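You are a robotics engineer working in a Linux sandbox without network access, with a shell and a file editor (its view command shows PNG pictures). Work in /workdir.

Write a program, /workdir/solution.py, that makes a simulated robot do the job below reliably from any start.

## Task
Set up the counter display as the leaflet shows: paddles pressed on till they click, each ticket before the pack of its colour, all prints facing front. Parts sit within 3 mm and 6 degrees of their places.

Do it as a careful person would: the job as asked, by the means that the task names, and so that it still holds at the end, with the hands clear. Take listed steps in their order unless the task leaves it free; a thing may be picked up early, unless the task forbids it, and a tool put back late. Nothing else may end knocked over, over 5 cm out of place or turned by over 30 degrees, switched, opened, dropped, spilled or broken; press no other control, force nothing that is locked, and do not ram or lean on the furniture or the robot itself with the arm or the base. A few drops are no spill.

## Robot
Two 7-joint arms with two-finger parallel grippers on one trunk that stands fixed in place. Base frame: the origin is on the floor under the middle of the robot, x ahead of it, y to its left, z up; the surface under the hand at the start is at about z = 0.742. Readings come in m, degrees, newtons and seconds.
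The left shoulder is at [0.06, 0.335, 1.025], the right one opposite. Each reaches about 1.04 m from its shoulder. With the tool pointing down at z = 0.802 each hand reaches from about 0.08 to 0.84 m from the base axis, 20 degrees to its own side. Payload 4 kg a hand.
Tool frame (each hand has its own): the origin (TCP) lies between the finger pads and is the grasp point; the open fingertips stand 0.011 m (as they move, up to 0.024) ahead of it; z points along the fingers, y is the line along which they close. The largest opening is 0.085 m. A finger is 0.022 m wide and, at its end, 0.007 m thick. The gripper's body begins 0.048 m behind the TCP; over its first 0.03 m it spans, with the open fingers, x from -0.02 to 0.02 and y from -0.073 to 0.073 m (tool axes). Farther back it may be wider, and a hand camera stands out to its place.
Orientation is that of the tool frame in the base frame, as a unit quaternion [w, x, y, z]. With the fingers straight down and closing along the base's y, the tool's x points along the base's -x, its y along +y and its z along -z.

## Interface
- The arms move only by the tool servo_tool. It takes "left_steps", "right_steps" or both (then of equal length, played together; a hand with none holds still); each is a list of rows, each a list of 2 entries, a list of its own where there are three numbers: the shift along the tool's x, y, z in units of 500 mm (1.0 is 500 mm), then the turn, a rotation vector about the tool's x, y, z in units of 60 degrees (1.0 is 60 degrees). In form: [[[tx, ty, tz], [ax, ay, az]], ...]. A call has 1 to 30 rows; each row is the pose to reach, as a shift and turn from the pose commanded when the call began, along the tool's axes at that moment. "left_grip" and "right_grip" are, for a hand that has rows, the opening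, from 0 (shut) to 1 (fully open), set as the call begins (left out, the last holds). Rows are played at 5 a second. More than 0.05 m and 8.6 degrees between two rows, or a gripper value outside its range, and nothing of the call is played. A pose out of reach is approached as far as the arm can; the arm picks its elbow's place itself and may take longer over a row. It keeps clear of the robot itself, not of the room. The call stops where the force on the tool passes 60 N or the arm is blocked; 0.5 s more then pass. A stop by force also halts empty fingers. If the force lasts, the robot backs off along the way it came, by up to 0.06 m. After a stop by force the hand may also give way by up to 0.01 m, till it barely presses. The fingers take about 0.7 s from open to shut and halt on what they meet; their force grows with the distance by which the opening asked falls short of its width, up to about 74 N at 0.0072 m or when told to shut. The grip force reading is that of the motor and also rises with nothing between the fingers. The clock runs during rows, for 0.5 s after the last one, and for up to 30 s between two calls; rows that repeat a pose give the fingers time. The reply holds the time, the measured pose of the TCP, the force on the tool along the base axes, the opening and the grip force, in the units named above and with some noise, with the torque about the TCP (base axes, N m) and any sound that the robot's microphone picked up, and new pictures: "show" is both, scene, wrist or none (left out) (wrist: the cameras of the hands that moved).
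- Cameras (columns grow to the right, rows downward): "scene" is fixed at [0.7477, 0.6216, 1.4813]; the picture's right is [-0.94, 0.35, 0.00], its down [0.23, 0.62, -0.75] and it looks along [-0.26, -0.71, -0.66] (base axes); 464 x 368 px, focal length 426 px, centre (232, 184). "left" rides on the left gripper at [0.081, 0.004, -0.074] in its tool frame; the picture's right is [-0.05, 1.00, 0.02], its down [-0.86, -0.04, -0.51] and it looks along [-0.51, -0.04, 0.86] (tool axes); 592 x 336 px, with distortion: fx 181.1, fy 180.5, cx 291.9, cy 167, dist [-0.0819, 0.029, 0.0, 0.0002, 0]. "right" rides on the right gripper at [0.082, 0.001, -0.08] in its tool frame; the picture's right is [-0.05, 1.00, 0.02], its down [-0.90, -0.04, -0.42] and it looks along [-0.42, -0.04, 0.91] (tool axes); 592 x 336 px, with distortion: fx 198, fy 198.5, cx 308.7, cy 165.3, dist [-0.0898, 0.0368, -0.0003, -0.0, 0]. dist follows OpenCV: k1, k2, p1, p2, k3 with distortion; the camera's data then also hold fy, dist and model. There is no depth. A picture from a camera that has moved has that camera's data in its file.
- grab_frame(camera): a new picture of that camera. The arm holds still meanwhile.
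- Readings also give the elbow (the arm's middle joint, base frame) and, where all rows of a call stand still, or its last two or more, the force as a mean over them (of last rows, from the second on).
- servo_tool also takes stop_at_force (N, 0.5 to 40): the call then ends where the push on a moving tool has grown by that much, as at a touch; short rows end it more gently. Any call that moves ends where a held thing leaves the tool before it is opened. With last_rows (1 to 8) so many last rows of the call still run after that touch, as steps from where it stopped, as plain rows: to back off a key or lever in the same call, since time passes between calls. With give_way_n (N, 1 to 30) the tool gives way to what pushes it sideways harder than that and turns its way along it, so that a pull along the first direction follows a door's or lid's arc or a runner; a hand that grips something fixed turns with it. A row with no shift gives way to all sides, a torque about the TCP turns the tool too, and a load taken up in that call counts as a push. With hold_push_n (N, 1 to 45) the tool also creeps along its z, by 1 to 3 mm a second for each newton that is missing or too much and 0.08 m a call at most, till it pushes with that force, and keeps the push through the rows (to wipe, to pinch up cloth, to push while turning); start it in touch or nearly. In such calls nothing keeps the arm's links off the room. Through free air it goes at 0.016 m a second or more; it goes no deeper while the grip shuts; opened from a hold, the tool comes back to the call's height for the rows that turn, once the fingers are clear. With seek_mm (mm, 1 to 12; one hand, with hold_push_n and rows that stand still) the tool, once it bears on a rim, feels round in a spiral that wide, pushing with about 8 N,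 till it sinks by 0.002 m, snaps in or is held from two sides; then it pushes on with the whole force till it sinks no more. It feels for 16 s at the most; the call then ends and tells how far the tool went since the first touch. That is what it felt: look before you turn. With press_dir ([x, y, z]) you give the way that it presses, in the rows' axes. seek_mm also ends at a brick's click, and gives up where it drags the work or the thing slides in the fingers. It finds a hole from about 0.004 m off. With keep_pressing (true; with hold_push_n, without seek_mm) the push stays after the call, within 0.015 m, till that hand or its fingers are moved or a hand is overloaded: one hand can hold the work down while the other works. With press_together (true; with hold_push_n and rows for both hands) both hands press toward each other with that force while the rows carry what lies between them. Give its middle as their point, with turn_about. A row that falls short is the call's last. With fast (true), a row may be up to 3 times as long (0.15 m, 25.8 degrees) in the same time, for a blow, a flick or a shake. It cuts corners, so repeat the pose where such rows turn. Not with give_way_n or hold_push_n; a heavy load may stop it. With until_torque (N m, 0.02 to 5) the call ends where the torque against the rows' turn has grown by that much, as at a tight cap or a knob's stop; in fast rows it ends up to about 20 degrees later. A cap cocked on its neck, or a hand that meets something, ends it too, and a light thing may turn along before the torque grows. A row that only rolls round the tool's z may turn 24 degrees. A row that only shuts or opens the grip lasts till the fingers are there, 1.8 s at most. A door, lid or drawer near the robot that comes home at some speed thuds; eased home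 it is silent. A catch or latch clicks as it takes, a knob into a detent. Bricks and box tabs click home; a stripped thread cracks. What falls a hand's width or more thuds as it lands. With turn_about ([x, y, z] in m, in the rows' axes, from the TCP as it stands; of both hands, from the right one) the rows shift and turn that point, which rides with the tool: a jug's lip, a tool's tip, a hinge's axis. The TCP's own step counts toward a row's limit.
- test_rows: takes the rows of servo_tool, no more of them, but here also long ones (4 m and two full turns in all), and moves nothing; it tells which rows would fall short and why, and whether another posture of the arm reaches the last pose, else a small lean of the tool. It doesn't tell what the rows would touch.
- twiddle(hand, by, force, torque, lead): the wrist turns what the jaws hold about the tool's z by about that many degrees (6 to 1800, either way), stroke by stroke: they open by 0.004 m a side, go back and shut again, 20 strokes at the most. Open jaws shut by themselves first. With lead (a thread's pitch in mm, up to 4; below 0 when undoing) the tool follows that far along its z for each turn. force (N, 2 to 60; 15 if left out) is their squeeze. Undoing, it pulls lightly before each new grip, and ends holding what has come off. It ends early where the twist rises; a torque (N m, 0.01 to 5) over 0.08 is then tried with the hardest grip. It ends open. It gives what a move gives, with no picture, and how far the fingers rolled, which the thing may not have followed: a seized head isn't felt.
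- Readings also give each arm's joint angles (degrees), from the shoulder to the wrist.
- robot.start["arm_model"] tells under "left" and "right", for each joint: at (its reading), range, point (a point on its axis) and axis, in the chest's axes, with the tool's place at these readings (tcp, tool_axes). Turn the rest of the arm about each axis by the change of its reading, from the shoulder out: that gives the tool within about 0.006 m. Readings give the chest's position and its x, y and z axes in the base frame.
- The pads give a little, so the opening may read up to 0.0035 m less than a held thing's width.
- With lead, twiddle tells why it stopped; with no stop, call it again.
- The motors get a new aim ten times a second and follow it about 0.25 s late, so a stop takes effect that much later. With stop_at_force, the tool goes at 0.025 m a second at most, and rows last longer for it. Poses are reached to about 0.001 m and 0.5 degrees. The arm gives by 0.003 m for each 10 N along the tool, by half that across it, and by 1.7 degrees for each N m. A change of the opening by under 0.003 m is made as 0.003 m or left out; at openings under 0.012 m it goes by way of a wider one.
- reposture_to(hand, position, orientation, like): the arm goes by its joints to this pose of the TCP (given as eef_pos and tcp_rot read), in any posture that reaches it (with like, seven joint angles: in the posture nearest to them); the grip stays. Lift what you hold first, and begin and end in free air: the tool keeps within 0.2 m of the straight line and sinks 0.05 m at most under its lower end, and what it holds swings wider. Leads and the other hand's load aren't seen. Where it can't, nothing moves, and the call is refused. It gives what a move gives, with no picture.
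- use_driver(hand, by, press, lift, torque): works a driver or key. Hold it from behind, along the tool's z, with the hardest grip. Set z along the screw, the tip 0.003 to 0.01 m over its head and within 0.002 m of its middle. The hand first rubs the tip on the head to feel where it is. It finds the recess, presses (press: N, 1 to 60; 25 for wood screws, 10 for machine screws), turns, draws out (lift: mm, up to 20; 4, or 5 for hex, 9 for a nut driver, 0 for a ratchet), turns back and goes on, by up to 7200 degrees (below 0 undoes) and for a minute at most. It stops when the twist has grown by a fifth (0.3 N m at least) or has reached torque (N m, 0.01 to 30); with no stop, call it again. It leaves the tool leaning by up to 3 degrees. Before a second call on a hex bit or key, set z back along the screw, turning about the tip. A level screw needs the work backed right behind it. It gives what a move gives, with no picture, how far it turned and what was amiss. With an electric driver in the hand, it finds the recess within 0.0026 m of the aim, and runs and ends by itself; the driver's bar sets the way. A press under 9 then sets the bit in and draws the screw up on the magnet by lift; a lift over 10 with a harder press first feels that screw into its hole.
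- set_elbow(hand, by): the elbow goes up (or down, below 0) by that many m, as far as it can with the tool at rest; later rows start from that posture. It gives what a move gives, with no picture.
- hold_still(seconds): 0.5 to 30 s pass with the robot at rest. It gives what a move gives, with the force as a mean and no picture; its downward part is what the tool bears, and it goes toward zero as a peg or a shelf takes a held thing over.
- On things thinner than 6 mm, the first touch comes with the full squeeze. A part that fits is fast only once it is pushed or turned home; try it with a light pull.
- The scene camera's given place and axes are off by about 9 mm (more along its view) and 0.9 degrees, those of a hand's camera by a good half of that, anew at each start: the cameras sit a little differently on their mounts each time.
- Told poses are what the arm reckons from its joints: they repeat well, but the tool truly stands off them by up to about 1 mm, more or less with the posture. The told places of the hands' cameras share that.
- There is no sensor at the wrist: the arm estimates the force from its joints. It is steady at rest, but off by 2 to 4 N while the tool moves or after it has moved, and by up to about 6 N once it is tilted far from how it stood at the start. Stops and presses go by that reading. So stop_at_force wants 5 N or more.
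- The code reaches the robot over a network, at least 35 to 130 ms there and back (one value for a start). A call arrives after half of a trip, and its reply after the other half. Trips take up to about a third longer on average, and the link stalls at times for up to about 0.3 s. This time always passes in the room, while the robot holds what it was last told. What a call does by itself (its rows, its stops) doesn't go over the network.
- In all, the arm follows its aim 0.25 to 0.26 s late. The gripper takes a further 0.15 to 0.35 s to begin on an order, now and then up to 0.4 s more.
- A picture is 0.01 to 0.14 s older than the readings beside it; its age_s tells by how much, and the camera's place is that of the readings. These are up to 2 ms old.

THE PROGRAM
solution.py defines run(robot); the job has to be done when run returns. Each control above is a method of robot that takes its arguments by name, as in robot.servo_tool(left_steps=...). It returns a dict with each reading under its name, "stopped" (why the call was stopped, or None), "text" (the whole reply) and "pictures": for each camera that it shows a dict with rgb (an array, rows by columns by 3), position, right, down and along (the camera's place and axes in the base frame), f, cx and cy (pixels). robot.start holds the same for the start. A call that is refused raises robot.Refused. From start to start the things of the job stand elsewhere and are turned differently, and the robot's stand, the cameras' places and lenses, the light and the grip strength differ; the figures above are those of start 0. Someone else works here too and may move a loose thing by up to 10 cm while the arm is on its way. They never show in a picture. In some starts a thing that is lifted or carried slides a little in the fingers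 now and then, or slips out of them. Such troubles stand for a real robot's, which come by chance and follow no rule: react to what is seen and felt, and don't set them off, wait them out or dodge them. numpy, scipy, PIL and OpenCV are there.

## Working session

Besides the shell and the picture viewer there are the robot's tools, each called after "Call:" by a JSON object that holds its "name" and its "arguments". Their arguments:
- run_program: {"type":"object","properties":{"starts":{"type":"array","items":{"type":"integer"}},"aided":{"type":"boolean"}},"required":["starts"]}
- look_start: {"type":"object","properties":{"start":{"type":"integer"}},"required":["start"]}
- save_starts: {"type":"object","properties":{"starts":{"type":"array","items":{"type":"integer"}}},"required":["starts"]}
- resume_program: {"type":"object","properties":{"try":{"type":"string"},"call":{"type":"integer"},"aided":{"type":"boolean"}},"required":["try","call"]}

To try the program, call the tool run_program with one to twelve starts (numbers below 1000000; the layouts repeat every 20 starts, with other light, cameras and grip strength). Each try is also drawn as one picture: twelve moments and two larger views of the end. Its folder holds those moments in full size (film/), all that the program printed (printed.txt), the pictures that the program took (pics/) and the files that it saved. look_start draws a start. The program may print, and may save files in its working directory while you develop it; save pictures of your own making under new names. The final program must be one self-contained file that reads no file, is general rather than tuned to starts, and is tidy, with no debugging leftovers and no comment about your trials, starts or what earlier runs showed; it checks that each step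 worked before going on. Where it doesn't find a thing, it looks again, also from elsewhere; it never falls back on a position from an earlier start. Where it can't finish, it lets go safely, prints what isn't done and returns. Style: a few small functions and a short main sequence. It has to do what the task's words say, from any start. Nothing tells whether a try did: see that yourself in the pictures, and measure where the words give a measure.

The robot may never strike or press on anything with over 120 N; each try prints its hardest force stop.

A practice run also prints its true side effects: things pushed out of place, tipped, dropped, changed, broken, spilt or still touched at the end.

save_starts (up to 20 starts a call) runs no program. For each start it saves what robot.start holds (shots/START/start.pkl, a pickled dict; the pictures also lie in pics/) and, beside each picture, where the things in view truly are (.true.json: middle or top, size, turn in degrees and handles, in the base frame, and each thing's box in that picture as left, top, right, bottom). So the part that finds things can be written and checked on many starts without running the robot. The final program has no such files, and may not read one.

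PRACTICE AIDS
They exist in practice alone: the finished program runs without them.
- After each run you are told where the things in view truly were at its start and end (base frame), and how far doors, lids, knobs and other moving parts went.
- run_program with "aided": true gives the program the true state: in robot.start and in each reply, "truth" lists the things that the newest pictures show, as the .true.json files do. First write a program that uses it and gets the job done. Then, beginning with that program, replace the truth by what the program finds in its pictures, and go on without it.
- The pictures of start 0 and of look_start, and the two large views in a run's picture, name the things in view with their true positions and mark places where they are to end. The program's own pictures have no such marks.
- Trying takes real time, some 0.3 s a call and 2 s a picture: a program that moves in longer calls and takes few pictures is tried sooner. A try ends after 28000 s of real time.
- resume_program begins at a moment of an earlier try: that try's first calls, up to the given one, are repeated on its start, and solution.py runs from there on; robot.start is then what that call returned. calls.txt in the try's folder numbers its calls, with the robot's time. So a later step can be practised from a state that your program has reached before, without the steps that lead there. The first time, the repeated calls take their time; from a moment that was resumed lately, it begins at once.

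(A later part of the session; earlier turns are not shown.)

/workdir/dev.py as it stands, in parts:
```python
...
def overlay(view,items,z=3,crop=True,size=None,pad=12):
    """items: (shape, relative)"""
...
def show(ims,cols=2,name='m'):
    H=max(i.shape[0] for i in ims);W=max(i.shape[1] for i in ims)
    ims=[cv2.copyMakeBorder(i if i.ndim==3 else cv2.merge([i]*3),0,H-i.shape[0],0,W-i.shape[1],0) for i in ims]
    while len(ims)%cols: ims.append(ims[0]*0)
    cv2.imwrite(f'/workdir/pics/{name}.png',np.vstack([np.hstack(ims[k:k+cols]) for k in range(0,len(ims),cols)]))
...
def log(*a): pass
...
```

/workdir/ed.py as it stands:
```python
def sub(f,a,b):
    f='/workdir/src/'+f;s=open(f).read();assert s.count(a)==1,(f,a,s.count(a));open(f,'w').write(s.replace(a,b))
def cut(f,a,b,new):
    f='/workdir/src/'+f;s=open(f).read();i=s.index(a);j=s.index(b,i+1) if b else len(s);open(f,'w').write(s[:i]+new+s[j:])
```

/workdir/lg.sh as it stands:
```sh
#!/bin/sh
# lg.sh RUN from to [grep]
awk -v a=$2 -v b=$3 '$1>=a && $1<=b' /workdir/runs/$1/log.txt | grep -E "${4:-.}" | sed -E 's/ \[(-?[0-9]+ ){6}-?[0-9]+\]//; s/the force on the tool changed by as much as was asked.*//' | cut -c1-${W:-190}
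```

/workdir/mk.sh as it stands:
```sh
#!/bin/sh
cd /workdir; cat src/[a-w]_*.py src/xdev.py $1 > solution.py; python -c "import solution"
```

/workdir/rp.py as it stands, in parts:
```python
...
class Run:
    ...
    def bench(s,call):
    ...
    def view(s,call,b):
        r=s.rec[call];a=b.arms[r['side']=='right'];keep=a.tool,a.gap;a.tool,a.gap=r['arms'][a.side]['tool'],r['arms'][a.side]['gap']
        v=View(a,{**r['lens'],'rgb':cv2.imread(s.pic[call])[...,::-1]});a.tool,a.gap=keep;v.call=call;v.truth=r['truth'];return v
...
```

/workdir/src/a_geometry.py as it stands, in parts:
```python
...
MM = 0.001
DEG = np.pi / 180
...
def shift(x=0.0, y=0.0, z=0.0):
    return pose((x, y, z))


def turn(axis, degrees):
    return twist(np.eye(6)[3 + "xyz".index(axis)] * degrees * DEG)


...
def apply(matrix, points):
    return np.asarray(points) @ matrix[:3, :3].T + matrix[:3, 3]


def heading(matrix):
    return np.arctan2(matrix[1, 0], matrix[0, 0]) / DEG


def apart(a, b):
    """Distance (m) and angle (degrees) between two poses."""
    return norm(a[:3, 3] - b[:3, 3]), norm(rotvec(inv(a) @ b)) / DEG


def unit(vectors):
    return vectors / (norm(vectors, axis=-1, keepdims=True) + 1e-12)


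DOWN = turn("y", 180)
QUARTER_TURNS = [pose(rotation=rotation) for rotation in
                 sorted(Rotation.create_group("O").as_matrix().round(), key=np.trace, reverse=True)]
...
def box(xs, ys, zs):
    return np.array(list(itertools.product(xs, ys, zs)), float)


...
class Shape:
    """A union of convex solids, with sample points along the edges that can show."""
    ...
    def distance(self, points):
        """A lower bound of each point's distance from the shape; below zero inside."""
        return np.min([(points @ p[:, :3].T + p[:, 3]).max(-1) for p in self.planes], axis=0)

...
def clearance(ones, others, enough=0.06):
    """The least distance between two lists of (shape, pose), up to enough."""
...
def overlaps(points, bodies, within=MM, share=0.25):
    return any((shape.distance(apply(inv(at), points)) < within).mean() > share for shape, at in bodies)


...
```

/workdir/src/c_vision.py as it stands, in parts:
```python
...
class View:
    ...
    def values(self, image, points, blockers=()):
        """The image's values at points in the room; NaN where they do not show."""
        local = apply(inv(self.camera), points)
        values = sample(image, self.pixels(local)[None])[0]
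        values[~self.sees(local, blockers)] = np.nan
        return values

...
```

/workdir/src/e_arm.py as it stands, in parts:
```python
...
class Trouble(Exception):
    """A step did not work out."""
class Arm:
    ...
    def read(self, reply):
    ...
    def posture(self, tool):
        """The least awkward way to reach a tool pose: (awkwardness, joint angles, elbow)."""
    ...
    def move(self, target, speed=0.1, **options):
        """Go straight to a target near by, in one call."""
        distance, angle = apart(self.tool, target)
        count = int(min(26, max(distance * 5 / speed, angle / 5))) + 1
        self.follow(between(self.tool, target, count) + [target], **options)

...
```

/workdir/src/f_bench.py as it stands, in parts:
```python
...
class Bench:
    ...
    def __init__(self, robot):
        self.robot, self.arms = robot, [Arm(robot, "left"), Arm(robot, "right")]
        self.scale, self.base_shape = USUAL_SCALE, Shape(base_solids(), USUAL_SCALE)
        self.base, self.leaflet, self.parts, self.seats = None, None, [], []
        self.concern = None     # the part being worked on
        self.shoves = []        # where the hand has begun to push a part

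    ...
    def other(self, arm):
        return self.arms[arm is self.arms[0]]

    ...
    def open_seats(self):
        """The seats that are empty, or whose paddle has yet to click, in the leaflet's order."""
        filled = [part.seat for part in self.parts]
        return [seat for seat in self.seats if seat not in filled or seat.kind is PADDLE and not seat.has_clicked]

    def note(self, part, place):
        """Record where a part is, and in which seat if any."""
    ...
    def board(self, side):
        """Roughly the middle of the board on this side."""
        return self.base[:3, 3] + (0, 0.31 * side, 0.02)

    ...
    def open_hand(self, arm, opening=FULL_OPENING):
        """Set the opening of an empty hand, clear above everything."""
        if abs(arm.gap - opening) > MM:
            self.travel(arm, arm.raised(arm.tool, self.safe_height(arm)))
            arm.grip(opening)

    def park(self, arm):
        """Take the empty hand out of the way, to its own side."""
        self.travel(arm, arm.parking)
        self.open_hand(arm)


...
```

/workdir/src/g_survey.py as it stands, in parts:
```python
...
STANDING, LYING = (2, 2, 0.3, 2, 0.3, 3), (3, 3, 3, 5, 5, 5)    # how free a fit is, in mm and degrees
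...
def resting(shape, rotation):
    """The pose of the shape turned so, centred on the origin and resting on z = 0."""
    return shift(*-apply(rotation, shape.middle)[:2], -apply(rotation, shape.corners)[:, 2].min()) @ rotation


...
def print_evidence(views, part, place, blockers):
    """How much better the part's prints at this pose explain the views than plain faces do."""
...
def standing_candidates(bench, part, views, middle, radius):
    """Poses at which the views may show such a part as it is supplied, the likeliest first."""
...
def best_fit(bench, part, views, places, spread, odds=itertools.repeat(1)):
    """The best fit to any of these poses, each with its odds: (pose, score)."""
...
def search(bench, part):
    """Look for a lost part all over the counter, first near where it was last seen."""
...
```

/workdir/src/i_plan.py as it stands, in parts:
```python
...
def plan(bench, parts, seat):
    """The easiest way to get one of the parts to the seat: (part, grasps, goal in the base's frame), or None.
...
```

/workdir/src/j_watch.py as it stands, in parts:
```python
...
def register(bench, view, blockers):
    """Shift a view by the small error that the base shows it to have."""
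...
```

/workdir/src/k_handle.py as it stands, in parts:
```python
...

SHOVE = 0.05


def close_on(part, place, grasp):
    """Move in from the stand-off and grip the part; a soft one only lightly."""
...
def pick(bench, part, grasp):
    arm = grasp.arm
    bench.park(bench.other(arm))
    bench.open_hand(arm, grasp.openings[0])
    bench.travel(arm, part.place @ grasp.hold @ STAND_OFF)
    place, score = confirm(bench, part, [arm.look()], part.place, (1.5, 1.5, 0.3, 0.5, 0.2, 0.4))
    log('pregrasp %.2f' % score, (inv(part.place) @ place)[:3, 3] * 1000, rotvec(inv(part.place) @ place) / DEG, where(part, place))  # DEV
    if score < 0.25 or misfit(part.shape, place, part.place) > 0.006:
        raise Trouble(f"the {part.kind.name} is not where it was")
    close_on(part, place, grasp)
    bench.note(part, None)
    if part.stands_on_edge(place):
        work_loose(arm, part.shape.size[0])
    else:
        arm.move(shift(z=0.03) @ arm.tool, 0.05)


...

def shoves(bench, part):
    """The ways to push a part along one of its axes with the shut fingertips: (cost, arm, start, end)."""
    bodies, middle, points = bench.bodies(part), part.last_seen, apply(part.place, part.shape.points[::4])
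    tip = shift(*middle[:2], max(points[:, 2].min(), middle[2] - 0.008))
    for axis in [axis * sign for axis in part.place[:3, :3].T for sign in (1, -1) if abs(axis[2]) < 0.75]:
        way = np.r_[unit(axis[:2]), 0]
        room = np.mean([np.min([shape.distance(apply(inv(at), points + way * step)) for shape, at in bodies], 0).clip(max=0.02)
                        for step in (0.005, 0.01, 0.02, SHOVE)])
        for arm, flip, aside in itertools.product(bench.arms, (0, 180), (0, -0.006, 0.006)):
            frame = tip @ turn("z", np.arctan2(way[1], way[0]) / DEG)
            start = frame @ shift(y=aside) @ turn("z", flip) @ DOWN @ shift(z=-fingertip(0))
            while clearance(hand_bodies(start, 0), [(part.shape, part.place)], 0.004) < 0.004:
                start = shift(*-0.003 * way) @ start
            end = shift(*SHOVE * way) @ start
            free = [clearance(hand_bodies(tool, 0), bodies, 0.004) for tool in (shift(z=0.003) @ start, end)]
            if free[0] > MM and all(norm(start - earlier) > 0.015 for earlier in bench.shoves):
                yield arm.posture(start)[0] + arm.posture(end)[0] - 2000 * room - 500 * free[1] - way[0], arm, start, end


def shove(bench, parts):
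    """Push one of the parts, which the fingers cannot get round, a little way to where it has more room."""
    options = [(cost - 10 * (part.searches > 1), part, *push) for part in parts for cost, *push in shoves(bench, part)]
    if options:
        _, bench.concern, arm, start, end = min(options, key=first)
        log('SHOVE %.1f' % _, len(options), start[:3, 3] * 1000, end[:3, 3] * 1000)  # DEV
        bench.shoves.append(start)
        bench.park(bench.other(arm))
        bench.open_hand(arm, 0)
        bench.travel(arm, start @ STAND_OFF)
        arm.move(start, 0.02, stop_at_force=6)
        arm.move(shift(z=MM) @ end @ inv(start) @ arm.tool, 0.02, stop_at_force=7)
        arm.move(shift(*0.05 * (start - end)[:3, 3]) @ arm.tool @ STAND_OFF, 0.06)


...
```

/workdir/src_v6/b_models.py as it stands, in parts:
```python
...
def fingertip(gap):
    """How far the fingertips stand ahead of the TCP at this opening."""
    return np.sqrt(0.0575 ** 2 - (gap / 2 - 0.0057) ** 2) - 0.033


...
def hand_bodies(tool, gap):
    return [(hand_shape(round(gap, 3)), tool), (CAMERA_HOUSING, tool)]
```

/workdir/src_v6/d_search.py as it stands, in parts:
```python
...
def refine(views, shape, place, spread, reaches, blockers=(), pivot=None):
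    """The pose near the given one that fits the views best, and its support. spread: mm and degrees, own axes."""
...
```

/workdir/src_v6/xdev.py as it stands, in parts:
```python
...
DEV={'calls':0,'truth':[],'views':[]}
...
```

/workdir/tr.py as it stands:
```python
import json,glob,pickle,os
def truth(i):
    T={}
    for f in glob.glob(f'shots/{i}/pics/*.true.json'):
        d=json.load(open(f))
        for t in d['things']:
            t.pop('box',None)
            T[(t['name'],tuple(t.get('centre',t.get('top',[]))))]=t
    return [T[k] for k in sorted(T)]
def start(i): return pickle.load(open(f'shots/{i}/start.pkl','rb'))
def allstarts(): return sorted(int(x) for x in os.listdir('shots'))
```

```bash
cd /workdir && cat > /tmp/e4.py <<'E'
from ed import *
f='k_handle.py'
cut(f,"def shoves(","        bench.park(bench.other(arm))\n        bench.open_hand(arm, 0)",'''def shoves(bench, part):
    """The ways to push a part along one of its axes with the shut fingertips: (cost, part, arm, start, step)."""
    bodies, middle, points = bench.bodies(part), part.last_seen, apply(part.place, part.shape.points[::4])
    tip = shift(*middle[:2], max(points[:, 2].min(), middle[2] - 0.008))
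    for axis in [axis * sign for axis in part.place[:3, :3].T for sign in (1, -1) if abs(axis[2]) < 0.75]:
        step, frame = np.r_[0.05 * unit(axis[:2]), 0], tip @ turn("z", np.arctan2(axis[1], axis[0]) / DEG)
        moved = np.vstack([points + step * share for share in (0.1, 0.2, 0.4, 1)])
        room = np.min([shape.distance(apply(inv(at), moved)) for shape, at in bodies], 0).clip(max=0.03).mean()
        repeats = sum(norm(middle + step - aim) < 0.015 for aim in bench.shoves)
        for arm, flip, aside in itertools.product(bench.arms, (0, 90, 180, 270), (0, -0.006, 0.006)):
            start = frame @ shift(y=aside) @ turn("z", flip) @ DOWN @ shift(z=-fingertip(0))
            while clearance(hand_bodies(start, 0), [(part.shape, part.place)], 0.004) < 0.004:
                start = shift(*-0.06 * step) @ start
            ends = start, shift(*step) @ start
            before, after = (clearance(hand_bodies(tool, 0), bodies, 0.004) for tool in ends)
            strain = sum(arm.posture(tool)[0] for tool in ends) + flip % 180 / 45
            if before > MM and strain < np.inf:
                yield strain + 30 * repeats - 2000 * (room + after) - 20 * step[0], part, arm, start, step


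def shove(bench, parts):
    """Push one of the parts, which the fingers cannot get round, a little way to where it has more room."""
    options = [option for part in parts if part.searches > 1 for option in shoves(bench, part)]
    if options:
        _, bench.concern, arm, start, step = min(options, key=first)
        log('SHOVE %.1f' % _, len(options), start[:3, 3] * 1000, step * 1000)  # DEV
        bench.shoves.append(bench.concern.last_seen + step)
''')
sub(f,"arm.move(shift(z=MM) @ end @ inv(start) @ arm.tool, 0.02, stop_at_force=7)","arm.move(shift(*step[:2], MM) @ arm.tool, 0.02, stop_at_force=7)")
sub(f,"shift(*0.05 * (start - end)[:3, 3])","shift(*-0.05 * step)")
sub(f,"SHOVE = 0.05\n\n\n","")
sub('f_bench.py',"# where the hand has begun to push a part","# the points toward which parts have been pushed")
E
PYTHONPATH=/workdir python /tmp/e4.py; sed -n 1,8p src/k_handle.py; cat > t23.py <<'E'
"""graspability of randomly dropped parts, with kinematic shoves: t23.py seed count"""
from rp import *
import dev
dev.where=lambda *a:'';dev.log=lambda *a:None
rng=np.random.default_rng(int(sys.argv[1]));names=[os.path.basename(d) for d in glob.glob('runs/016_*')]
for it in range(int(sys.argv[2])):
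    name=names[rng.integers(12)];R=Run(name);want=rng.choice(['ticket','paddle','divider','pack'],p=[.4,.35,.125,.125])
    cs=[c for c,r in R.rec.items() for a in r['arms'].values() if a['part'] is not None and want in r['parts'][a['part']][0] and a['tool'][2,2]<-.9];c=cs[rng.integers(len(cs))]
    b=R.bench(c);arm=[a for a in b.arms if a.part][0];p=arm.part;arm.part=None;sh=p.shape;B=b.bodies()
    for _ in range(200):
        u=min(1,rng.uniform(0,1.25));xy=(p.last_seen*(1-u)+arm.tool[:3,3]*u)[:2]+rng.normal(0,.03,2)
        rots=[q for q in QUARTER_TURNS if abs(q[2,1])>.5 or want=='paddle']
        P=shift(*xy,b.table+.008*(abs(xy[1]-b.base[1,3])>.18))@turn('z',rng.uniform(0,360))@resting(sh,rots[rng.integers(len(rots))]);k=0
        while clearance([(sh,P)],B,.001)<0 and k<16: P=shift(z=.002)@P;k+=1
        if k<16: break
    b.note(p,P);p.searches=2;seat=min([s for s in b.open_seats() if s.kind is p.kind and all(q.seat is not s for q in b.parts)],key=lambda s:norm((b.base@s.goal-arm.tool)[:2,3]))
    out=[];t=time.time()
    for n in range(4):
        w=plan(b,[p],seat)
        if w: out.append('plan%d'%len(w[1]));break
        o=list(shoves(b,p))
        if not o: out.append('STUCK');break
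        _,_,a,s,step=min(o,key=first);b.shoves.append(p.last_seen+step);f=0
        while f<.9 and clearance([(sh,shift(*step*(f+.1))@p.place)]+hand_bodies(shift(*step*(f+.2))@s,0),B,.001)>-.0005: f+=.1
        b.note(p,shift(*step*f)@p.place);out.append('shove%.1f'%f)
    print(name[-3:],c,p.kind.name,(apply(inv(b.base)@P,sh.middle)*1000).round().astype(int),*out,'%.0fs'%(time.time()-t),flush=True)
    if len(out)>1 or out[0]=='STUCK': pickle.dump((name,c,P),open(f'/tmp/drop_{sys.argv[1]}_{it}.pkl','wb'))
E
export OMP_NUM_THREADS=1; (timeout 560 python t23.py 1 60 > /tmp/a.txt & timeout 560 python t23.py 2 60 > /tmp/b.txt; wait); cat /tmp/a.txt /tmp/b.txt | grep "shove\|STUCK"; cat /tmp/a.txt /tmp/b.txt | sed 's/\[.*\]//' | awk '{print ($3~/orange|green|blue/?$4:$3), $(NF-1)}' | sort | uniq -c
```

```text
# ---------------------------------------------------------------- handling the parts

def close_on(part, place, grasp):
    """Move in from the stand-off and grip the part; a soft one only lightly."""
    arm = grasp.arm
    arm.move(place @ grasp.hold @ shift(z=-0.04))
111 228 paddle [ 64 -15  16] STUCK 7s
     13 divider plan2
      1 divider plan3
     10 pack plan2
      5 pack plan3
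      1 paddle STUCK
      8 paddle plan1
     40 paddle plan2
      3 paddle plan3
     39 ticket plan2
```

```bash
cd /workdir && sed -e "s/p=\[.4,.35,.125,.125\]/p=[.2,.7,.05,.05]/; s/u=min(1,rng.uniform(0,1.25))/u=1/; s/rng.normal(0,.03,2)/rng.normal(0,.02,2)/; s/k<16/k<7+5*(want!='paddle')/g" t23.py > t24.py; export OMP_NUM_THREADS=1; (timeout 560 python t24.py 3 50 > /tmp/a.txt & timeout 560 python t24.py 4 50 > /tmp/b.txt; wait); cat /tmp/a.txt /tmp/b.txt | grep "shove\|STUCK"; cat /tmp/a.txt /tmp/b.txt | sed 's/\[.*\]//' | awk '{print ($3~/orange|green|blue/?$4:$3), $(NF-1)}' | sort | uniq -c
```

```text
110 270 paddle [77 -7 15] STUCK 5s
102 280 paddle [69 -2 25] shove0.0 shove0.0 shove0.1 shove0.0 36s
103 260 paddle [76  1 15] shove0.1 shove0.1 shove0.0 shove0.3 20s
110 418 paddle [-73  12  16] STUCK 6s
103 255 paddle [78  4 16] STUCK 5s
102 377 paddle [-70  -9  16] shove0.1 shove0.0 shove0.0 shove0.0 28s
107 614 orange ticket [ -40 -113    3] shove0.0 shove0.0 shove0.0 shove0.0 20s
107 389 paddle [-75 -16  15] STUCK 7s
107 274 paddle [122  -8  16] shove1.0 STUCK 8s
103 305 paddle [24 10 16] shove0.4 shove0.0 shove0.1 shove0.0 33s
104 335 paddle [-75  -7  16] STUCK 8s
107 282 paddle [ 74 -14  16] STUCK 5s
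110 619 green ticket [ -42 -122   -9] shove0.0 shove0.0 shove0.0 shove0.0 22s
104 264 paddle [88 16 15] shove0.2 shove0.0 shove0.0 shove0.0 24s
104 249 paddle [ 74 -18  15] shove0.0 shove0.0 shove0.0 shove0.0 24s
107 386 paddle [-70   7  16] STUCK 7s
108 475 green pack [-15 -38  32] shove0.0 shove0.0 shove0.0 shove0.0 29s
107 394 paddle [-69 -18  16] shove0.0 shove0.0 shove0.0 shove0.0 26s
      5 divider plan2
      2 pack plan2
      3 pack plan3
      1 pack shove0.0
      8 paddle STUCK
      9 paddle plan1
     36 paddle plan2
      6 paddle plan3
      6 paddle shove0.0
      1 paddle shove0.3
     21 ticket plan2
      2 ticket shove0.0
```

```bash
cd /workdir && python - <<'E'
from rp import *
import re
for d in sorted(glob.glob('runs/01[67]_*')):
    L=open(d+'/log.txt').read().splitlines();R=None
    for i,l in enumerate(L):
        if 'not in the hand' in l:
            R=R or Run(d[5:]);B=R.rec[max(R.rec)]['base']
            m=[re.search(r' t \S+ \[([^\]]*)\]',x) for x in L[:i][::-1][:12]];p=np.array([x for x in m if x][0][1].split(),float)/1000
            nm=l.split('the ')[1].split(' is')[0];f=[x for x in L[i:] if 'found '+nm in x][:1];q=f and apply(inv(B),np.array(re.search(r'\[([^\]]*)\]',f[0])[1].split(),float)/1000)
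            print(d[-3:],nm,(apply(inv(B),p)*1000).round().astype(int),'->',(np.array(q)*1000).round().astype(int))
E
```

```text
102 divider [-374 -143   75] -> [-375 -143   24]
105 green pack [ -19 -133  138] -> [   9 -107   28]
105 green pack [-20  94 131] -> [  74 -135   21]
107 orange ticket [ 234 -147   85] -> [ 233 -147   17]
108 paddle [-239   15   77] -> [-238    1   21]
109 orange ticket [431 -92 119] -> [ 441 -112   -5]
109 orange ticket [   0 -149   75] -> [   0 -150   10]
109 blue ticket [ 214 -118  121] -> [249 -85  18]
112 green ticket [398 -46  79] -> [397 -46  18]
115 paddle [-214   56  124] -> [-201   57   21]
117 orange ticket [ 291 -150   84] -> [ 291 -151   18]
118 paddle [-230  -75  126] -> [-229  -91   21]
118 paddle [-230  -77  126] -> [-234  -48   13]
127 paddle [-83 -88 122] -> [-155   34   19]
127 paddle [   9 -127  136] -> [-166   43   16]
129 divider [-305  -29  124] -> [-346  -45   22]
```

```bash
cd /workdir
python mkres.py 017_start129 127 && ./mk.sh /tmp/res.py && echo ok
```

```text
ok
```

Call:
{"name": "resume_program", "arguments": {"try": "017_start129", "call": 127}}

```text
start 129: the program ran to its end; ended at 2074 s after 916 calls; force stops 0; side effects: none; picture: runs/018_start129/film.png
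truly, at the start (base frame, m): divider middle [0.527, 0.346, 0.778], turned 63.0 degrees; divider middle [0.507, 0.289, 0.778], turned 62.0 degrees; divider middle [0.492, 0.277, 0.778], turned 63.0 degrees; divider middle [0.468, 0.264, 0.778], turned 56.0 degrees; cell pack middle [0.396, -0.358, 0.79], turned -180.0 degrees; orange ticket middle [0.337, -0.48, 0.772], turned 107.0 degrees; tea light pack middle [0.377, -0.273, 0.788], turned 18.0 degrees; green ticket middle [0.356, -0.391, 0.772], turned 106.0 degrees; night bulb pack middle [0.449, -0.442, 0.791], turned 65.0 degrees; blue ticket middle [0.305, -0.34, 0.772], turned 109.0 degrees; front fence middle [0.607, 0.197, 0.769], turned 63.0 degrees; header sign middle [0.522, -0.349, 0.827], turned -77.0 degrees; paddle middle [0.396, 0.199, 0.775], turned 156.0 degrees; paddle middle [0.459, 0.203, 0.775], turned -135.0 degrees; paddle middle [0.516, 0.162, 0.775], turned 121.0 degrees; divider board middle [0.525, 0.238, 0.753], turned -117.0 degrees
truly, at the end (base frame, m): divider middle [0.479, -0.169, 0.782], turned -98.0 degrees; divider middle [0.501, -0.023, 0.782], turned -98.0 degrees; divider middle [0.509, 0.035, 0.782], turned -98.0 degrees; divider middle [0.488, -0.111, 0.782], turned -98.0 degrees; cell pack middle [0.467, 0.011, 0.794], turned -98.0 degrees; orange ticket middle [0.417, 0.018, 0.776], turned -99.0 degrees; tea light pack middle [0.465, -0.064, 0.792], turned -99.0 degrees; green ticket middle [0.406, -0.054, 0.776], turned 82.0 degrees; night bulb pack middle [0.458, -0.137, 0.795], turned -99.0 degrees; blue ticket middle [0.396, -0.127, 0.776], turned -98.0 degrees; front fence middle [0.43, -0.058, 0.772], turned -98.0 degrees; header sign middle [0.57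, -0.079, 0.831], turned -98.0 degrees; goods board middle [0.427, -0.371, 0.761], turned -77.0 degrees
Setback: there is no room to grasp the divider
Setback: there is no room to grasp the divider
Setback: the paddle is not in the hand
Setback: the green ticket is not in the hand
Setback: the fingers did not get hold of the green ticket
Setback: the fingers did not get hold of the green ticket
Setback: the fingers did not get hold of the green ticket
The display is set up.
```

```bash
cd /workdir && W=200 ./lg.sh 018_start129 0 9999 'SHOVE|TROUBLE|found|meet|PLAN.*\|.*\||PLAN.*ticket' | sed 's/\] \[[0-9. ]*\]/]/g'; W=120 ./lg.sh 018_start129 520 9999 'prints|VERIFY'
```

```text
18 found divider 0.79 sure True at [495.1 281.6 778.3] 152
18 found divider 0.80 sure True at [481.1 269.8 775.1] 157
18 SHOVE -45.5 38 [547.9 235.1 791.3] [-46. 19.5 0. ]
24 TROUBLE there is no room to grasp the divider
42 found divider 0.79 sure True at [440.5 288.8 773.2] 157
69 SHOVE -33.8 32 [558.6 240.6 794.4] [-44.2 23.3 0. ]
80 TROUBLE there is no room to grasp the divider
99 found fence 0.83 sure True at [572.4 222.2 769.1] 68
99 found divider 0.85 sure True at [449.8 292.2 778.5] 158
99 found divider 0.84 sure True at [464.2 306. 778.6] 157
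99 found paddle 0.98 sure True at [484.4 180.2 775.8] 127
99 found paddle 0.92 sure True at [360.8 206.1 775.7] 162
99 found paddle 0.91 sure True at [423.3 215.7 775.7] -130
216 TROUBLE the paddle is not in the hand
236 found paddle 0.86 sure True at [423.3 130.4 763.8] -148
236 ==== PLAN paddle -0.2 | r ('y', (0, 14, 6), 75, 0) [13.3 12.9 9.1] | l ('y', (0, 0, 36), -15, 0) [-3.7 0. 47.1]
246 meet 13.4 [30. 200. 96.1]
512 ==== PLAN orange ticket 6.2 | r ('y', (0, 0, 35), -15, 0) [-6.7 0. 57.3]
543 ==== PLAN green ticket 5.8 | r ('y', (0, 0, 35), -15, 0) [-5.9 0. 54.4]
571 TROUBLE the green ticket is not in the hand
642 found green ticket 0.64 sure False at [415.5 -56.2 777.3] -98
660 ==== PLAN green ticket -10.1 | l ('y', (0, 0, 9), -180, 0) [0. 0. -14.5] | r ('y', (0, 0, 35), 0, 180) [-0. 0. 55.2]
673 TROUBLE the fingers did not get hold of the green ticket
712 ==== PLAN green ticket -6.8 | r ('y', (0, 0, 9), -90, 0) [-29.3 0. 8.3] | l ('y', (0, 0, 35), 0, 0) [-0. 0. 55.2]
721 TROUBLE the fingers did not get hold of the green ticket
752 ==== PLAN green ticket -16.3 | l ('y', (0, 0, 35), 0, 180) [-0. 0. 58.2]
764 TROUBLE the fingers did not get hold of the green ticket
784 found green ticket 0.70 sure True at [414.7 -56.8 777.3] 81
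784 ==== PLAN green ticket -9.3 | l ('y', (0, 0, 35), 0, 0) [-0. 0. 58.2]
840 ==== PLAN blue ticket 9.4 | r ('y', (0, 0, 35), -15, 0) [-6.7 0. 57.3]
543 VERIFY 0.73 1.00 [0.9 -1.1 0.4] [-1.9 -0.6 0. ] at [415.9 18.4 776.3] -98
543 prints [50.7 0. ]
642 prints [39.7 -1.2 -3.5 0. 40.4 0. 0. 0. ]
646 prints [0. 0. 0. -1.9 0. -0.6 -1.5 -1.1]
650 prints [0. 0. 0. -1.9 0. -0.6 -1.5 -1.1]
653 prints [0. 0. 0. -3.7 0. -2.1 -2.2 -2. ]
656 prints [0. 0. 0. -3.7 0. -2.1 -2.2 -2. ]
660 prints [0. 0. 0. -3.7 0. -2.1 -2.2 -2. ]
698 prints [0. 0. 0. -0.2 0. 0.7 1.2 1.2]
702 prints [1.2 0.7 -0.2 0. 1.2 0. 0. 0. ]
705 prints [1. 0.2 -0.9 0. 0.8 0. 0. 0. ]
708 prints [1. 0.2 -0.9 0. 0.8 0. 0. 0. ]
712 prints [1. 0.2 -0.9 0. 0.8 0. 0. 0. ]
744 prints [0. 0. 0. 5.3 0. 5.3 5.7 6.5]
748 prints [6.5 5.3 5.3 0. 5.7 0. 0. 0. ]
752 prints [6.5 5.3 5.3 0. 5.7 0. 0. 0. ]
784 prints [0. 36.8]
840 VERIFY 0.75 1.00 [-0.2 1.6 0.1] [1.8 -0.3 -0.2] at [405.1 -54.7 776.3] -98
840 prints [25. 0.]
873 VERIFY 0.74 1.00 [-0.7 1.4 0.1] [0.9 0.4 -0.7] at [394.3 -127.8 776.3] -98
873 prints [64.6 0. ]
906 VERIFY 0.83 1.00 [0.2 -0. 0.9] [-0.4 0. -0.1] at [568.6 -78.8 830.8] -98
906 prints [93.9 0. ]
```

```bash
cd /workdir && W=150 ./lg.sh 018_start129 558 590 | grep -v "register\|confirm\| base " | head -24 | sed 's/t [0-9.]* //'; W=150 ./lg.sh 018_start129 580 784 'standing|lying|confirm green t|pregr'; python - <<'E'
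from rp import *
R=Run('018_start129');ims=[];b=R.bench(642)
cs=[min(R.rec,key=lambda k:abs(k-c)) for c in (564,571,586,642,646,650,653,656,660,784,839,840)]
for c in cs:
    v=R.view(c,b);im=overlay(v,[(Shape([box((-40,40),(-45,45),(0,70))],MM,1),inv(v.camera)@shift(.415,-.056,.752))],size=(260,230));cv2.putText(im,str(c),(3,14),0,.5,(0,255,255),1);ims.append(im)
show(ims,6)
E
```

```text
558 r 20 [406. -48.9 908.3] e [0. -0. -1.] 0.4 F [-1.2 -0.3 0. ] gap 2.9 37.5
559 r 4 [405.8 -49. 855.3] e [-0.2 -0.1 0. ] 0.2 F [-1.7 -0.4 0.3] gap 2.9 37.2
559 watch 6.12 [-27.7 -253.6 262.6]
560 l 20 [331.4 275. 999.8] e [-1.3 0.4 -0.7] 0.5 F [2.4 1.4 0.2] gap 85.0 0.1
561 l 16 [255.2 -18.2 985. ] e [0.4 -0.9 0.8] 0.3 F [0.4 0.2 -0.2] gap 85.0 0.1
562 l 2 [255. -17.3 983.9] e [0.2 0. -0.3] 0.3 F [-0.3 -0.8 0.3] gap 85.0 0.0
564 held 0.50 like 1.00 slid [-0.2 -0.3] 0.1 at [404.4 -54.2 821.9] -98 20
564 off 28.8
565 r 4 [407.3 -48.6 827. ] e [0.8 0.8 0.4] 0.4 F [-1.7 -1.2 0.8] gap 2.9 37.2
567 held 0.38 like 1.00 slid [0.2 0. ] -1.1 at [405.1 -54.4 793.1] -98 20
567 off 0.7
568 r 2 [407.7 -49.7 827.2] e [0.4 -0.4 0. ] 0.5 F [-2.6 -1.6 0.4] gap 2.9 37.1
569 r 9 [407.1 -49.7 811. ] e [-0.6 0. 1.7] 0.2 F [-2.3 -1.2 4.7] gap 2.9 37.6
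571 held 0.27 like 0.50 slid [0. 0.] 0.0 at [405.6 -55.3 777.1] -99 200
571 TROUBLE the green ticket is not in the hand
572 l 20 [351.8 348.8 1004.7] e [-0.4 0.9 0.7] 0.1 F [0. -1. -0.3] gap 85.0 0.1
573 l 16 [429.1 640. 1020. ] e [-0.9 0. 0. ] 0.4 F [0.6 -1.3 -0.1] gap 85.0 0.0
574 l 2 [430. 639.8 1020.1] e [0. -0.2 0.1] 0.4 F [0.9 -1.6 -0.3] gap 85.0 0.1
575 r 10 [407. -50. 985.9] e [-0.1 -0.3 -1.4] 0.2 F [-1.5 -1.4 -0.4] gap 2.9 37.6
576 r 2 [407. -50.1 986.6] e [-0.1 -0.4 -0.7] 0.2 F [-0.8 -0.4 -0.8] gap 2.9 37.1
577 r 1 [406.8 -49.3 986.5] e [-0.2 0.8 -0.1] 0.6 F [-2. -0.3 0.2] gap 85.0 0.1 heard: thud
578 r 20 [370. -268.3 990. ] e [0.2 -0.9 -0.2] 0.4 F [-1.7 -0.1 0.6] gap 85.0 0.0
579 r 13 [346.4 -409.1 992.4] e [0.6 0.1 -0.2] 0.5 F [-2.2 -0.1 0. ] gap 85.0 0.0
580 r 2 [345.6 -408.9 992.2] e [-0.2 0.3 -0.4] 0.3 F [-1.8 0.1 -1.5] gap 85.0 0.0
594 standing green ticket 0.00 False
594 lying green ticket 0.19 at [460.5 -102.9 833.5] 162
610 standing green ticket 0.00 False
610 lying green ticket 0.26 at [461.6 -88. 833.8] -98
626 standing green ticket 0.00 False
626 lying green ticket 0.26 at [715.9 -570.8 787.6] -77
642 standing green ticket 0.00 False
642 lying green ticket 0.64 at [415.5 -56.2 777.3] 82
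668 pregrasp 0.78 [-1.1 0.5 -0. ] [-0.3 0. -0.2] at [415.1 -55. 777.1] -98
694 confirm green ticket False 0.63 at [416.5 -56.3 777.9] -98
716 pregrasp 0.65 [0.3 0.4 -0. ] [-0.3 -0. -0. ] at [417.1 -56.4 777.9] -6
740 confirm green ticket False 0.62 at [417.3 -56.5 777.1] -6
759 pregrasp 0.77 [-0.1 0.6 -0. ] [-0. -0. 0.1] at [416.8 -56.5 776.8] 82
784 confirm green ticket False 0.00 at [417.4 -56.5 777.4] 82
784 standing green ticket 0.00 False
784 lying green ticket 0.70 at [414.7 -56.8 777.3] -99
```

View /workdir/pics/m.png

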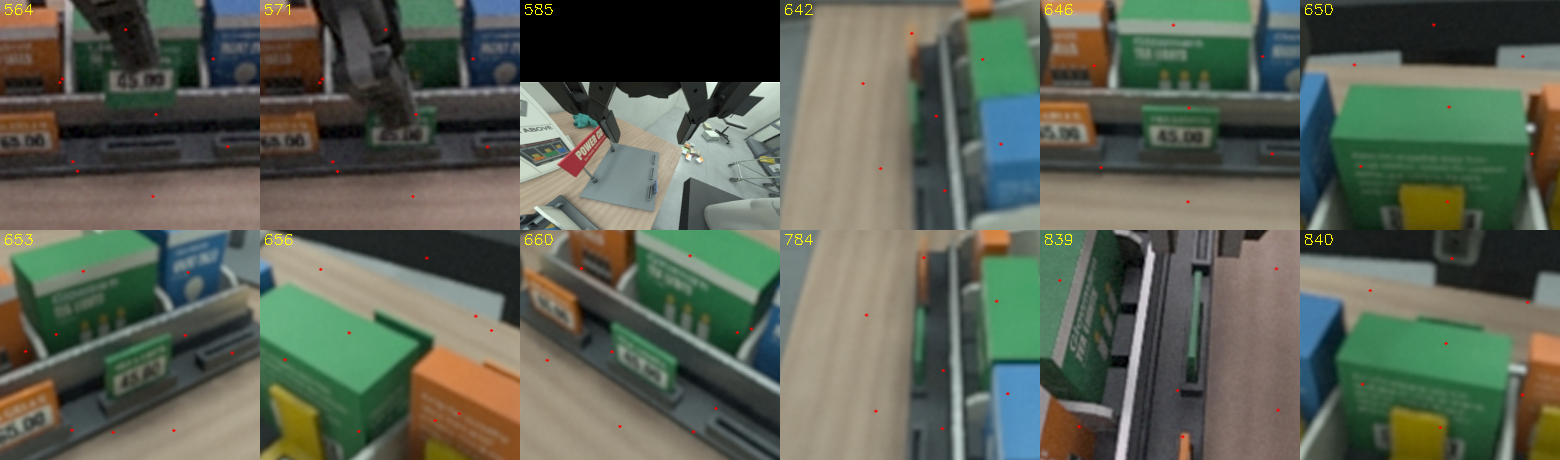

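```bash
cd /workdir && W=170 ./lg.sh 018_start129 668 673 | sed 's/t [0-9.]* //';  W=170 ./lg.sh 018_start129 759 764 | sed 's/t [0-9.]* //'; W=170 ./lg.sh 018_start129 790 840 'pregr|held|DOWN|watch'; python - <<'E'
from rp import *
R=Run('018_start129');ims=[];b=R.bench(646);p=[p for p in b.parts if p.kind.name=='green ticket'][0]
for c in [k for k in R.rec if 628<=k<=646]+[653,668]:
    v=R.view(c,b);im=overlay(v,[(Shape(p.kind.solids,b.scale,.006),inv(v.camera)@p.place)],size=(390,300),pad=16);cv2.putText(im,str(c),(3,14),0,.5,(0,255,255),1);ims.append(im)
    print(c,np.array([print_evidence([v],p,p.place@t,b.bodies(p)) for t in p.shape.turns])*100)
print([(round(heading(p.place@t)),round((p.place@t)[2,2])) for t in p.shape.turns],[a.grey for a in b.arms])
show(ims,4)
E
```

```text
668 pregrasp 0.78 [-1.1 0.5 -0. ] [-0.3 0. -0.2] at [415.1 -55. 777.1] -98
669 l 2 [380.2 -51.3 843.5] e [0.1 0.4 0.4] 0.2 F [-0.6 0. 0.3] gap 23.1 0.0
670 l 10 [398.8 -53.7 807.9] e [0. -0.2 0.1] 0.2 F [-0.8 -0.9 1.3] gap 23.1 0.1
671 l 1 [395.3 -53.1 808.4] e [-3.5 0.6 0.5] 1.0 F [-6.3 1.6 6.2] gap 6.0 41.6
672 l 1 [395. -53.1 808.4] e [-0.3 0. 0. ] 0.4 F [0.1 0. 1.2] gap 22.9 0.1
673 l 4 [373.3 -51. 856.6] e [3.4 -0.1 -0.7] 0.7 F [0.4 0.1 0.3] gap 22.9 0.0
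673 TROUBLE the fingers did not get hold of the green ticket
759 pregrasp 0.77 [-0.1 0.6 -0. ] [-0. -0. 0.1] at [416.8 -56.5 776.8] 82
760 l 2 [377.8 -52.7 843.9] e [-0.4 -0.1 -0.3] 0.4 F [-0.2 -0.7 1.7] gap 23.1 0.1
761 l 9 [398.2 -54.1 809.5] e [0.2 0.5 -0.1] 0.2 F [-0.4 -1.1 0.4] gap 23.1 0.0
762 l 1 [395.6 -53.9 810. ] e [-2.6 0.2 0.5] 0.9 F [-3.8 -0.8 2.4] gap 6.0 40.7
763 l 1 [395.8 -53.8 810.1] e [0.2 0.1 0.1] 0.2 F [0.2 -1.4 -0.7] gap 22.9 0.1
764 l 4 [370.9 -51.4 857.2] e [1.9 0.3 -0.9] 0.5 F [0. -1.3 -0.7] gap 22.9 0.1
764 TROUBLE the fingers did not get hold of the green ticket
791 pregrasp 0.82 [0.5 1. 0. ] [0.1 0. 0.1] at [413.9 -56.2 777. ] 81
799 watch 7.34 [-25.1 225.5 203.3]
803 held 0.32 like 1.00 slid [-1.2 5.1] -0.5 at [404.5 -56.3 815.1] -98 200
806 held 0.29 like 0.85 slid [-0.6 -1.9] 1.1 at [404.9 -54.6 795. ] -98 200
811 held 0.36 like 1.00 slid [0. -0.] 0.0 at [404.4 -54.9 787.6] -99 20
811 DOWN [0.3 -0.7 11.3] [0.5 1.2 11.5]
814 held 0.44 like 1.00 slid [0.9 -1.1] -0.8 at [402.1 -55.2 795.9] -97 20
817 held 0.41 like 1.00 slid [-0.8 0.8] 1.8 at [404.1 -54.1 792. ] -99 20
820 held 0.35 like 1.00 slid [0.3 -0.7] -0.7 at [405.1 -54. 793.3] -98 20
825 held 0.37 like 1.00 slid [-0. -0.] -0.0 at [403.8 -55.8 787.7] -99 20
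825 DOWN [1.3 -1.1 11.4] [1.3 1.8 11.5]
828 held 0.42 like 1.00 slid [-0. 0.] 0.0 at [404.8 -52.3 795.1] -97 20
831 held 0.34 like 1.00 slid [-0. -0.] 0.0 at [404.9 -54.1 792.4] -98 20
834 l 3 t 1929.3 [405.1 -52.4 815.7] e [-1.1 0. -12.7] 0.7 F [2.7 -0.5 1. ] gap 2.9 37.6 the left tool went since the first touch: [-0.0015, -0.0003, -0.0125] | stopped i
836 held 0.42 like 1.00 slid [-0.7 0.7] 2.3 at [404.3 -53.4 774.4] -98 20
836 DOWN [-1.2 -0.9 -1.9] [2. 1. 2.6]
630 [0. 0. 0. 0. 0. 0. 0. 0.]
633 [0. 0. 0. 0. 0. 0. 0. 0.]
636 [33.46  6.15  5.7   0.   32.79  0.    0.    0.  ]
639 [ -2.95 -16.79 -13.76   0.    -2.69   0.     0.     0.  ]
642 [9.88 7.09 6.83 0.   9.66 0.   0.   0.  ]
646 [ 0.    0.    0.   -1.87  0.   -0.57 -1.48 -1.09]
653 [ 0.    0.    0.   -1.84  0.   -1.54 -0.71 -0.96]
668 [0. 0. 0. 0. 0. 0. 0. 0.]
[(-98, -1), (175, 0), (-5, 0), (-98, 1), (82, 1), (82, -1), (-5, 0), (175, 0)] [array([117.89, 113.72, 119.48], dtype=float32), array([129.53, 144.59, 139.58], dtype=float32)]
```

View /workdir/pics/m.png

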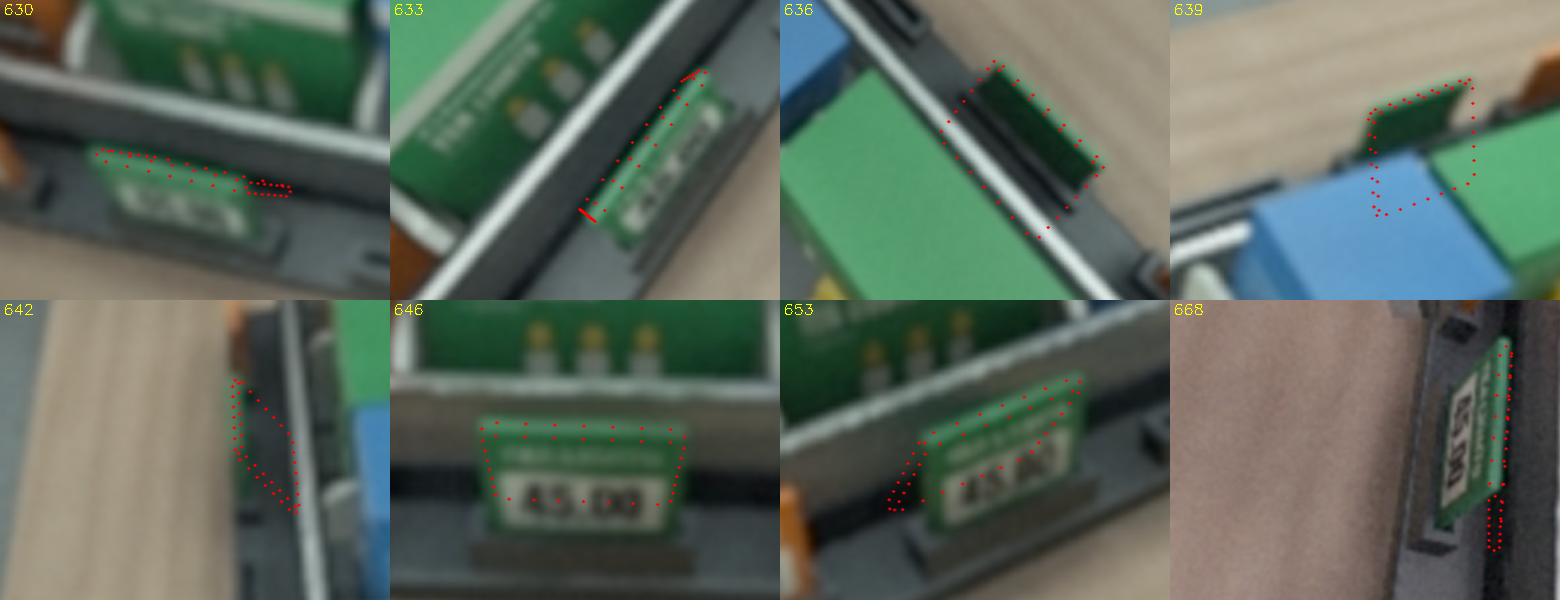

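```bash
cd /workdir && python - <<'E'
from rp import *
import dev
dev.where=lambda *a:''
R=Run('018_start129');ims=[];b=R.bench(840);p=[p for p in b.parts if p.kind.name=='green ticket'][0];G=b.base@[s for s in b.seats if s.kind is p.kind][0].goal
V=[R.view(c,b) for c in(839,840)]
for v in V: register(b,v,b.bodies()[1:])
P,s=refine(V,p.shape,G,[2]*6,(4,3,2,1.5),b.bodies(p))
for v in V: print(print_evidence([v],p,P,b.bodies(p)),unit(v.eye-P[:3,3])@-P[:3,1])
v=V[0];x,z=np.meshgrid(np.linspace(-20,20,9),np.linspace(42,16,7));pts=apply(P,np.c_[x.ravel(),np.full(63,-1.6),z.ravel()]*b.scale);c=v.values(v.rgb,pts,b.bodies(p))/v.arm.grey;print((c.min(1)/c.max(1)).reshape(7,9),c.min(1).reshape(7,9)[:,4],c.max(1).reshape(7,9)[:,4])
b=R.bench(642);p=[p for p in b.parts if p.kind.name=='green ticket'][0];V=[R.view(c,b) for c in R.rec if 628<=c<=642];mid=np.r_[b.board(-.4)[:2]-(.12,0),b.table+.03]
C=standing_candidates(b,p,V,mid,.22);print(len(C),[(i,(inv(G)@c)[:3,3]*1000,overlaps(apply(c,p.shape.filling),b.bodies())) for i,c in enumerate(C) if apart(c,G)[0]<.01])
P,s=best_fit(b,p,V,[G],LYING);print(s,(inv(G)@P)[:3,3]*1000 if s else '')
E
for f in runs/01[67]_*; do grep -A1 VERIFY $f/log.txt | grep prints | tr -d '[]' | awk -v f=${f: -3} '$3<35 {printf "%s:%s %s/%s; ", f,$1,$3,$4}'; done
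```

```text
0.0 -0.0005038958442615982
0.0 -0.7175597367154984
[[0.64 0.63 0.58 0.66 0.66 0.69 0.78 0.8  0.78]
 [0.63 0.63 0.61 0.6  0.65 0.64 0.75 0.78 0.79]
 [0.63 0.64 0.63 0.59 0.65 0.66 0.69 0.76 0.78]
 [0.63 0.64 0.62 0.62 0.62 0.65 0.64 0.73 0.77]
 [0.69 0.61 0.63 0.61 0.61 0.65 0.66 0.69 0.75]
 [0.65 0.63 0.64 0.62 0.61 0.63 0.65 0.65 0.72]
 [0.59 0.61 0.64 0.63 0.61 0.62 0.65 0.67 0.69]] [0.35 0.36 0.36 0.33 0.34 0.36 0.39] [0.54 0.56 0.55 0.53 0.55 0.59 0.64]
10 [(0, array([-0.08,  2.47, -3.23]), True)]
0.6741387113748384 [ 0.37 -0.64 -0.05]
106:626 25./-45.6; 115:644 25./-53.2; 116:426 27.8/-28.5; 116:482 30.7/-3.3; 116:521 25./-3.9; 117:537 25./-2.3; 118:601 25./-4.2; 118:670 25./-25.; 
```

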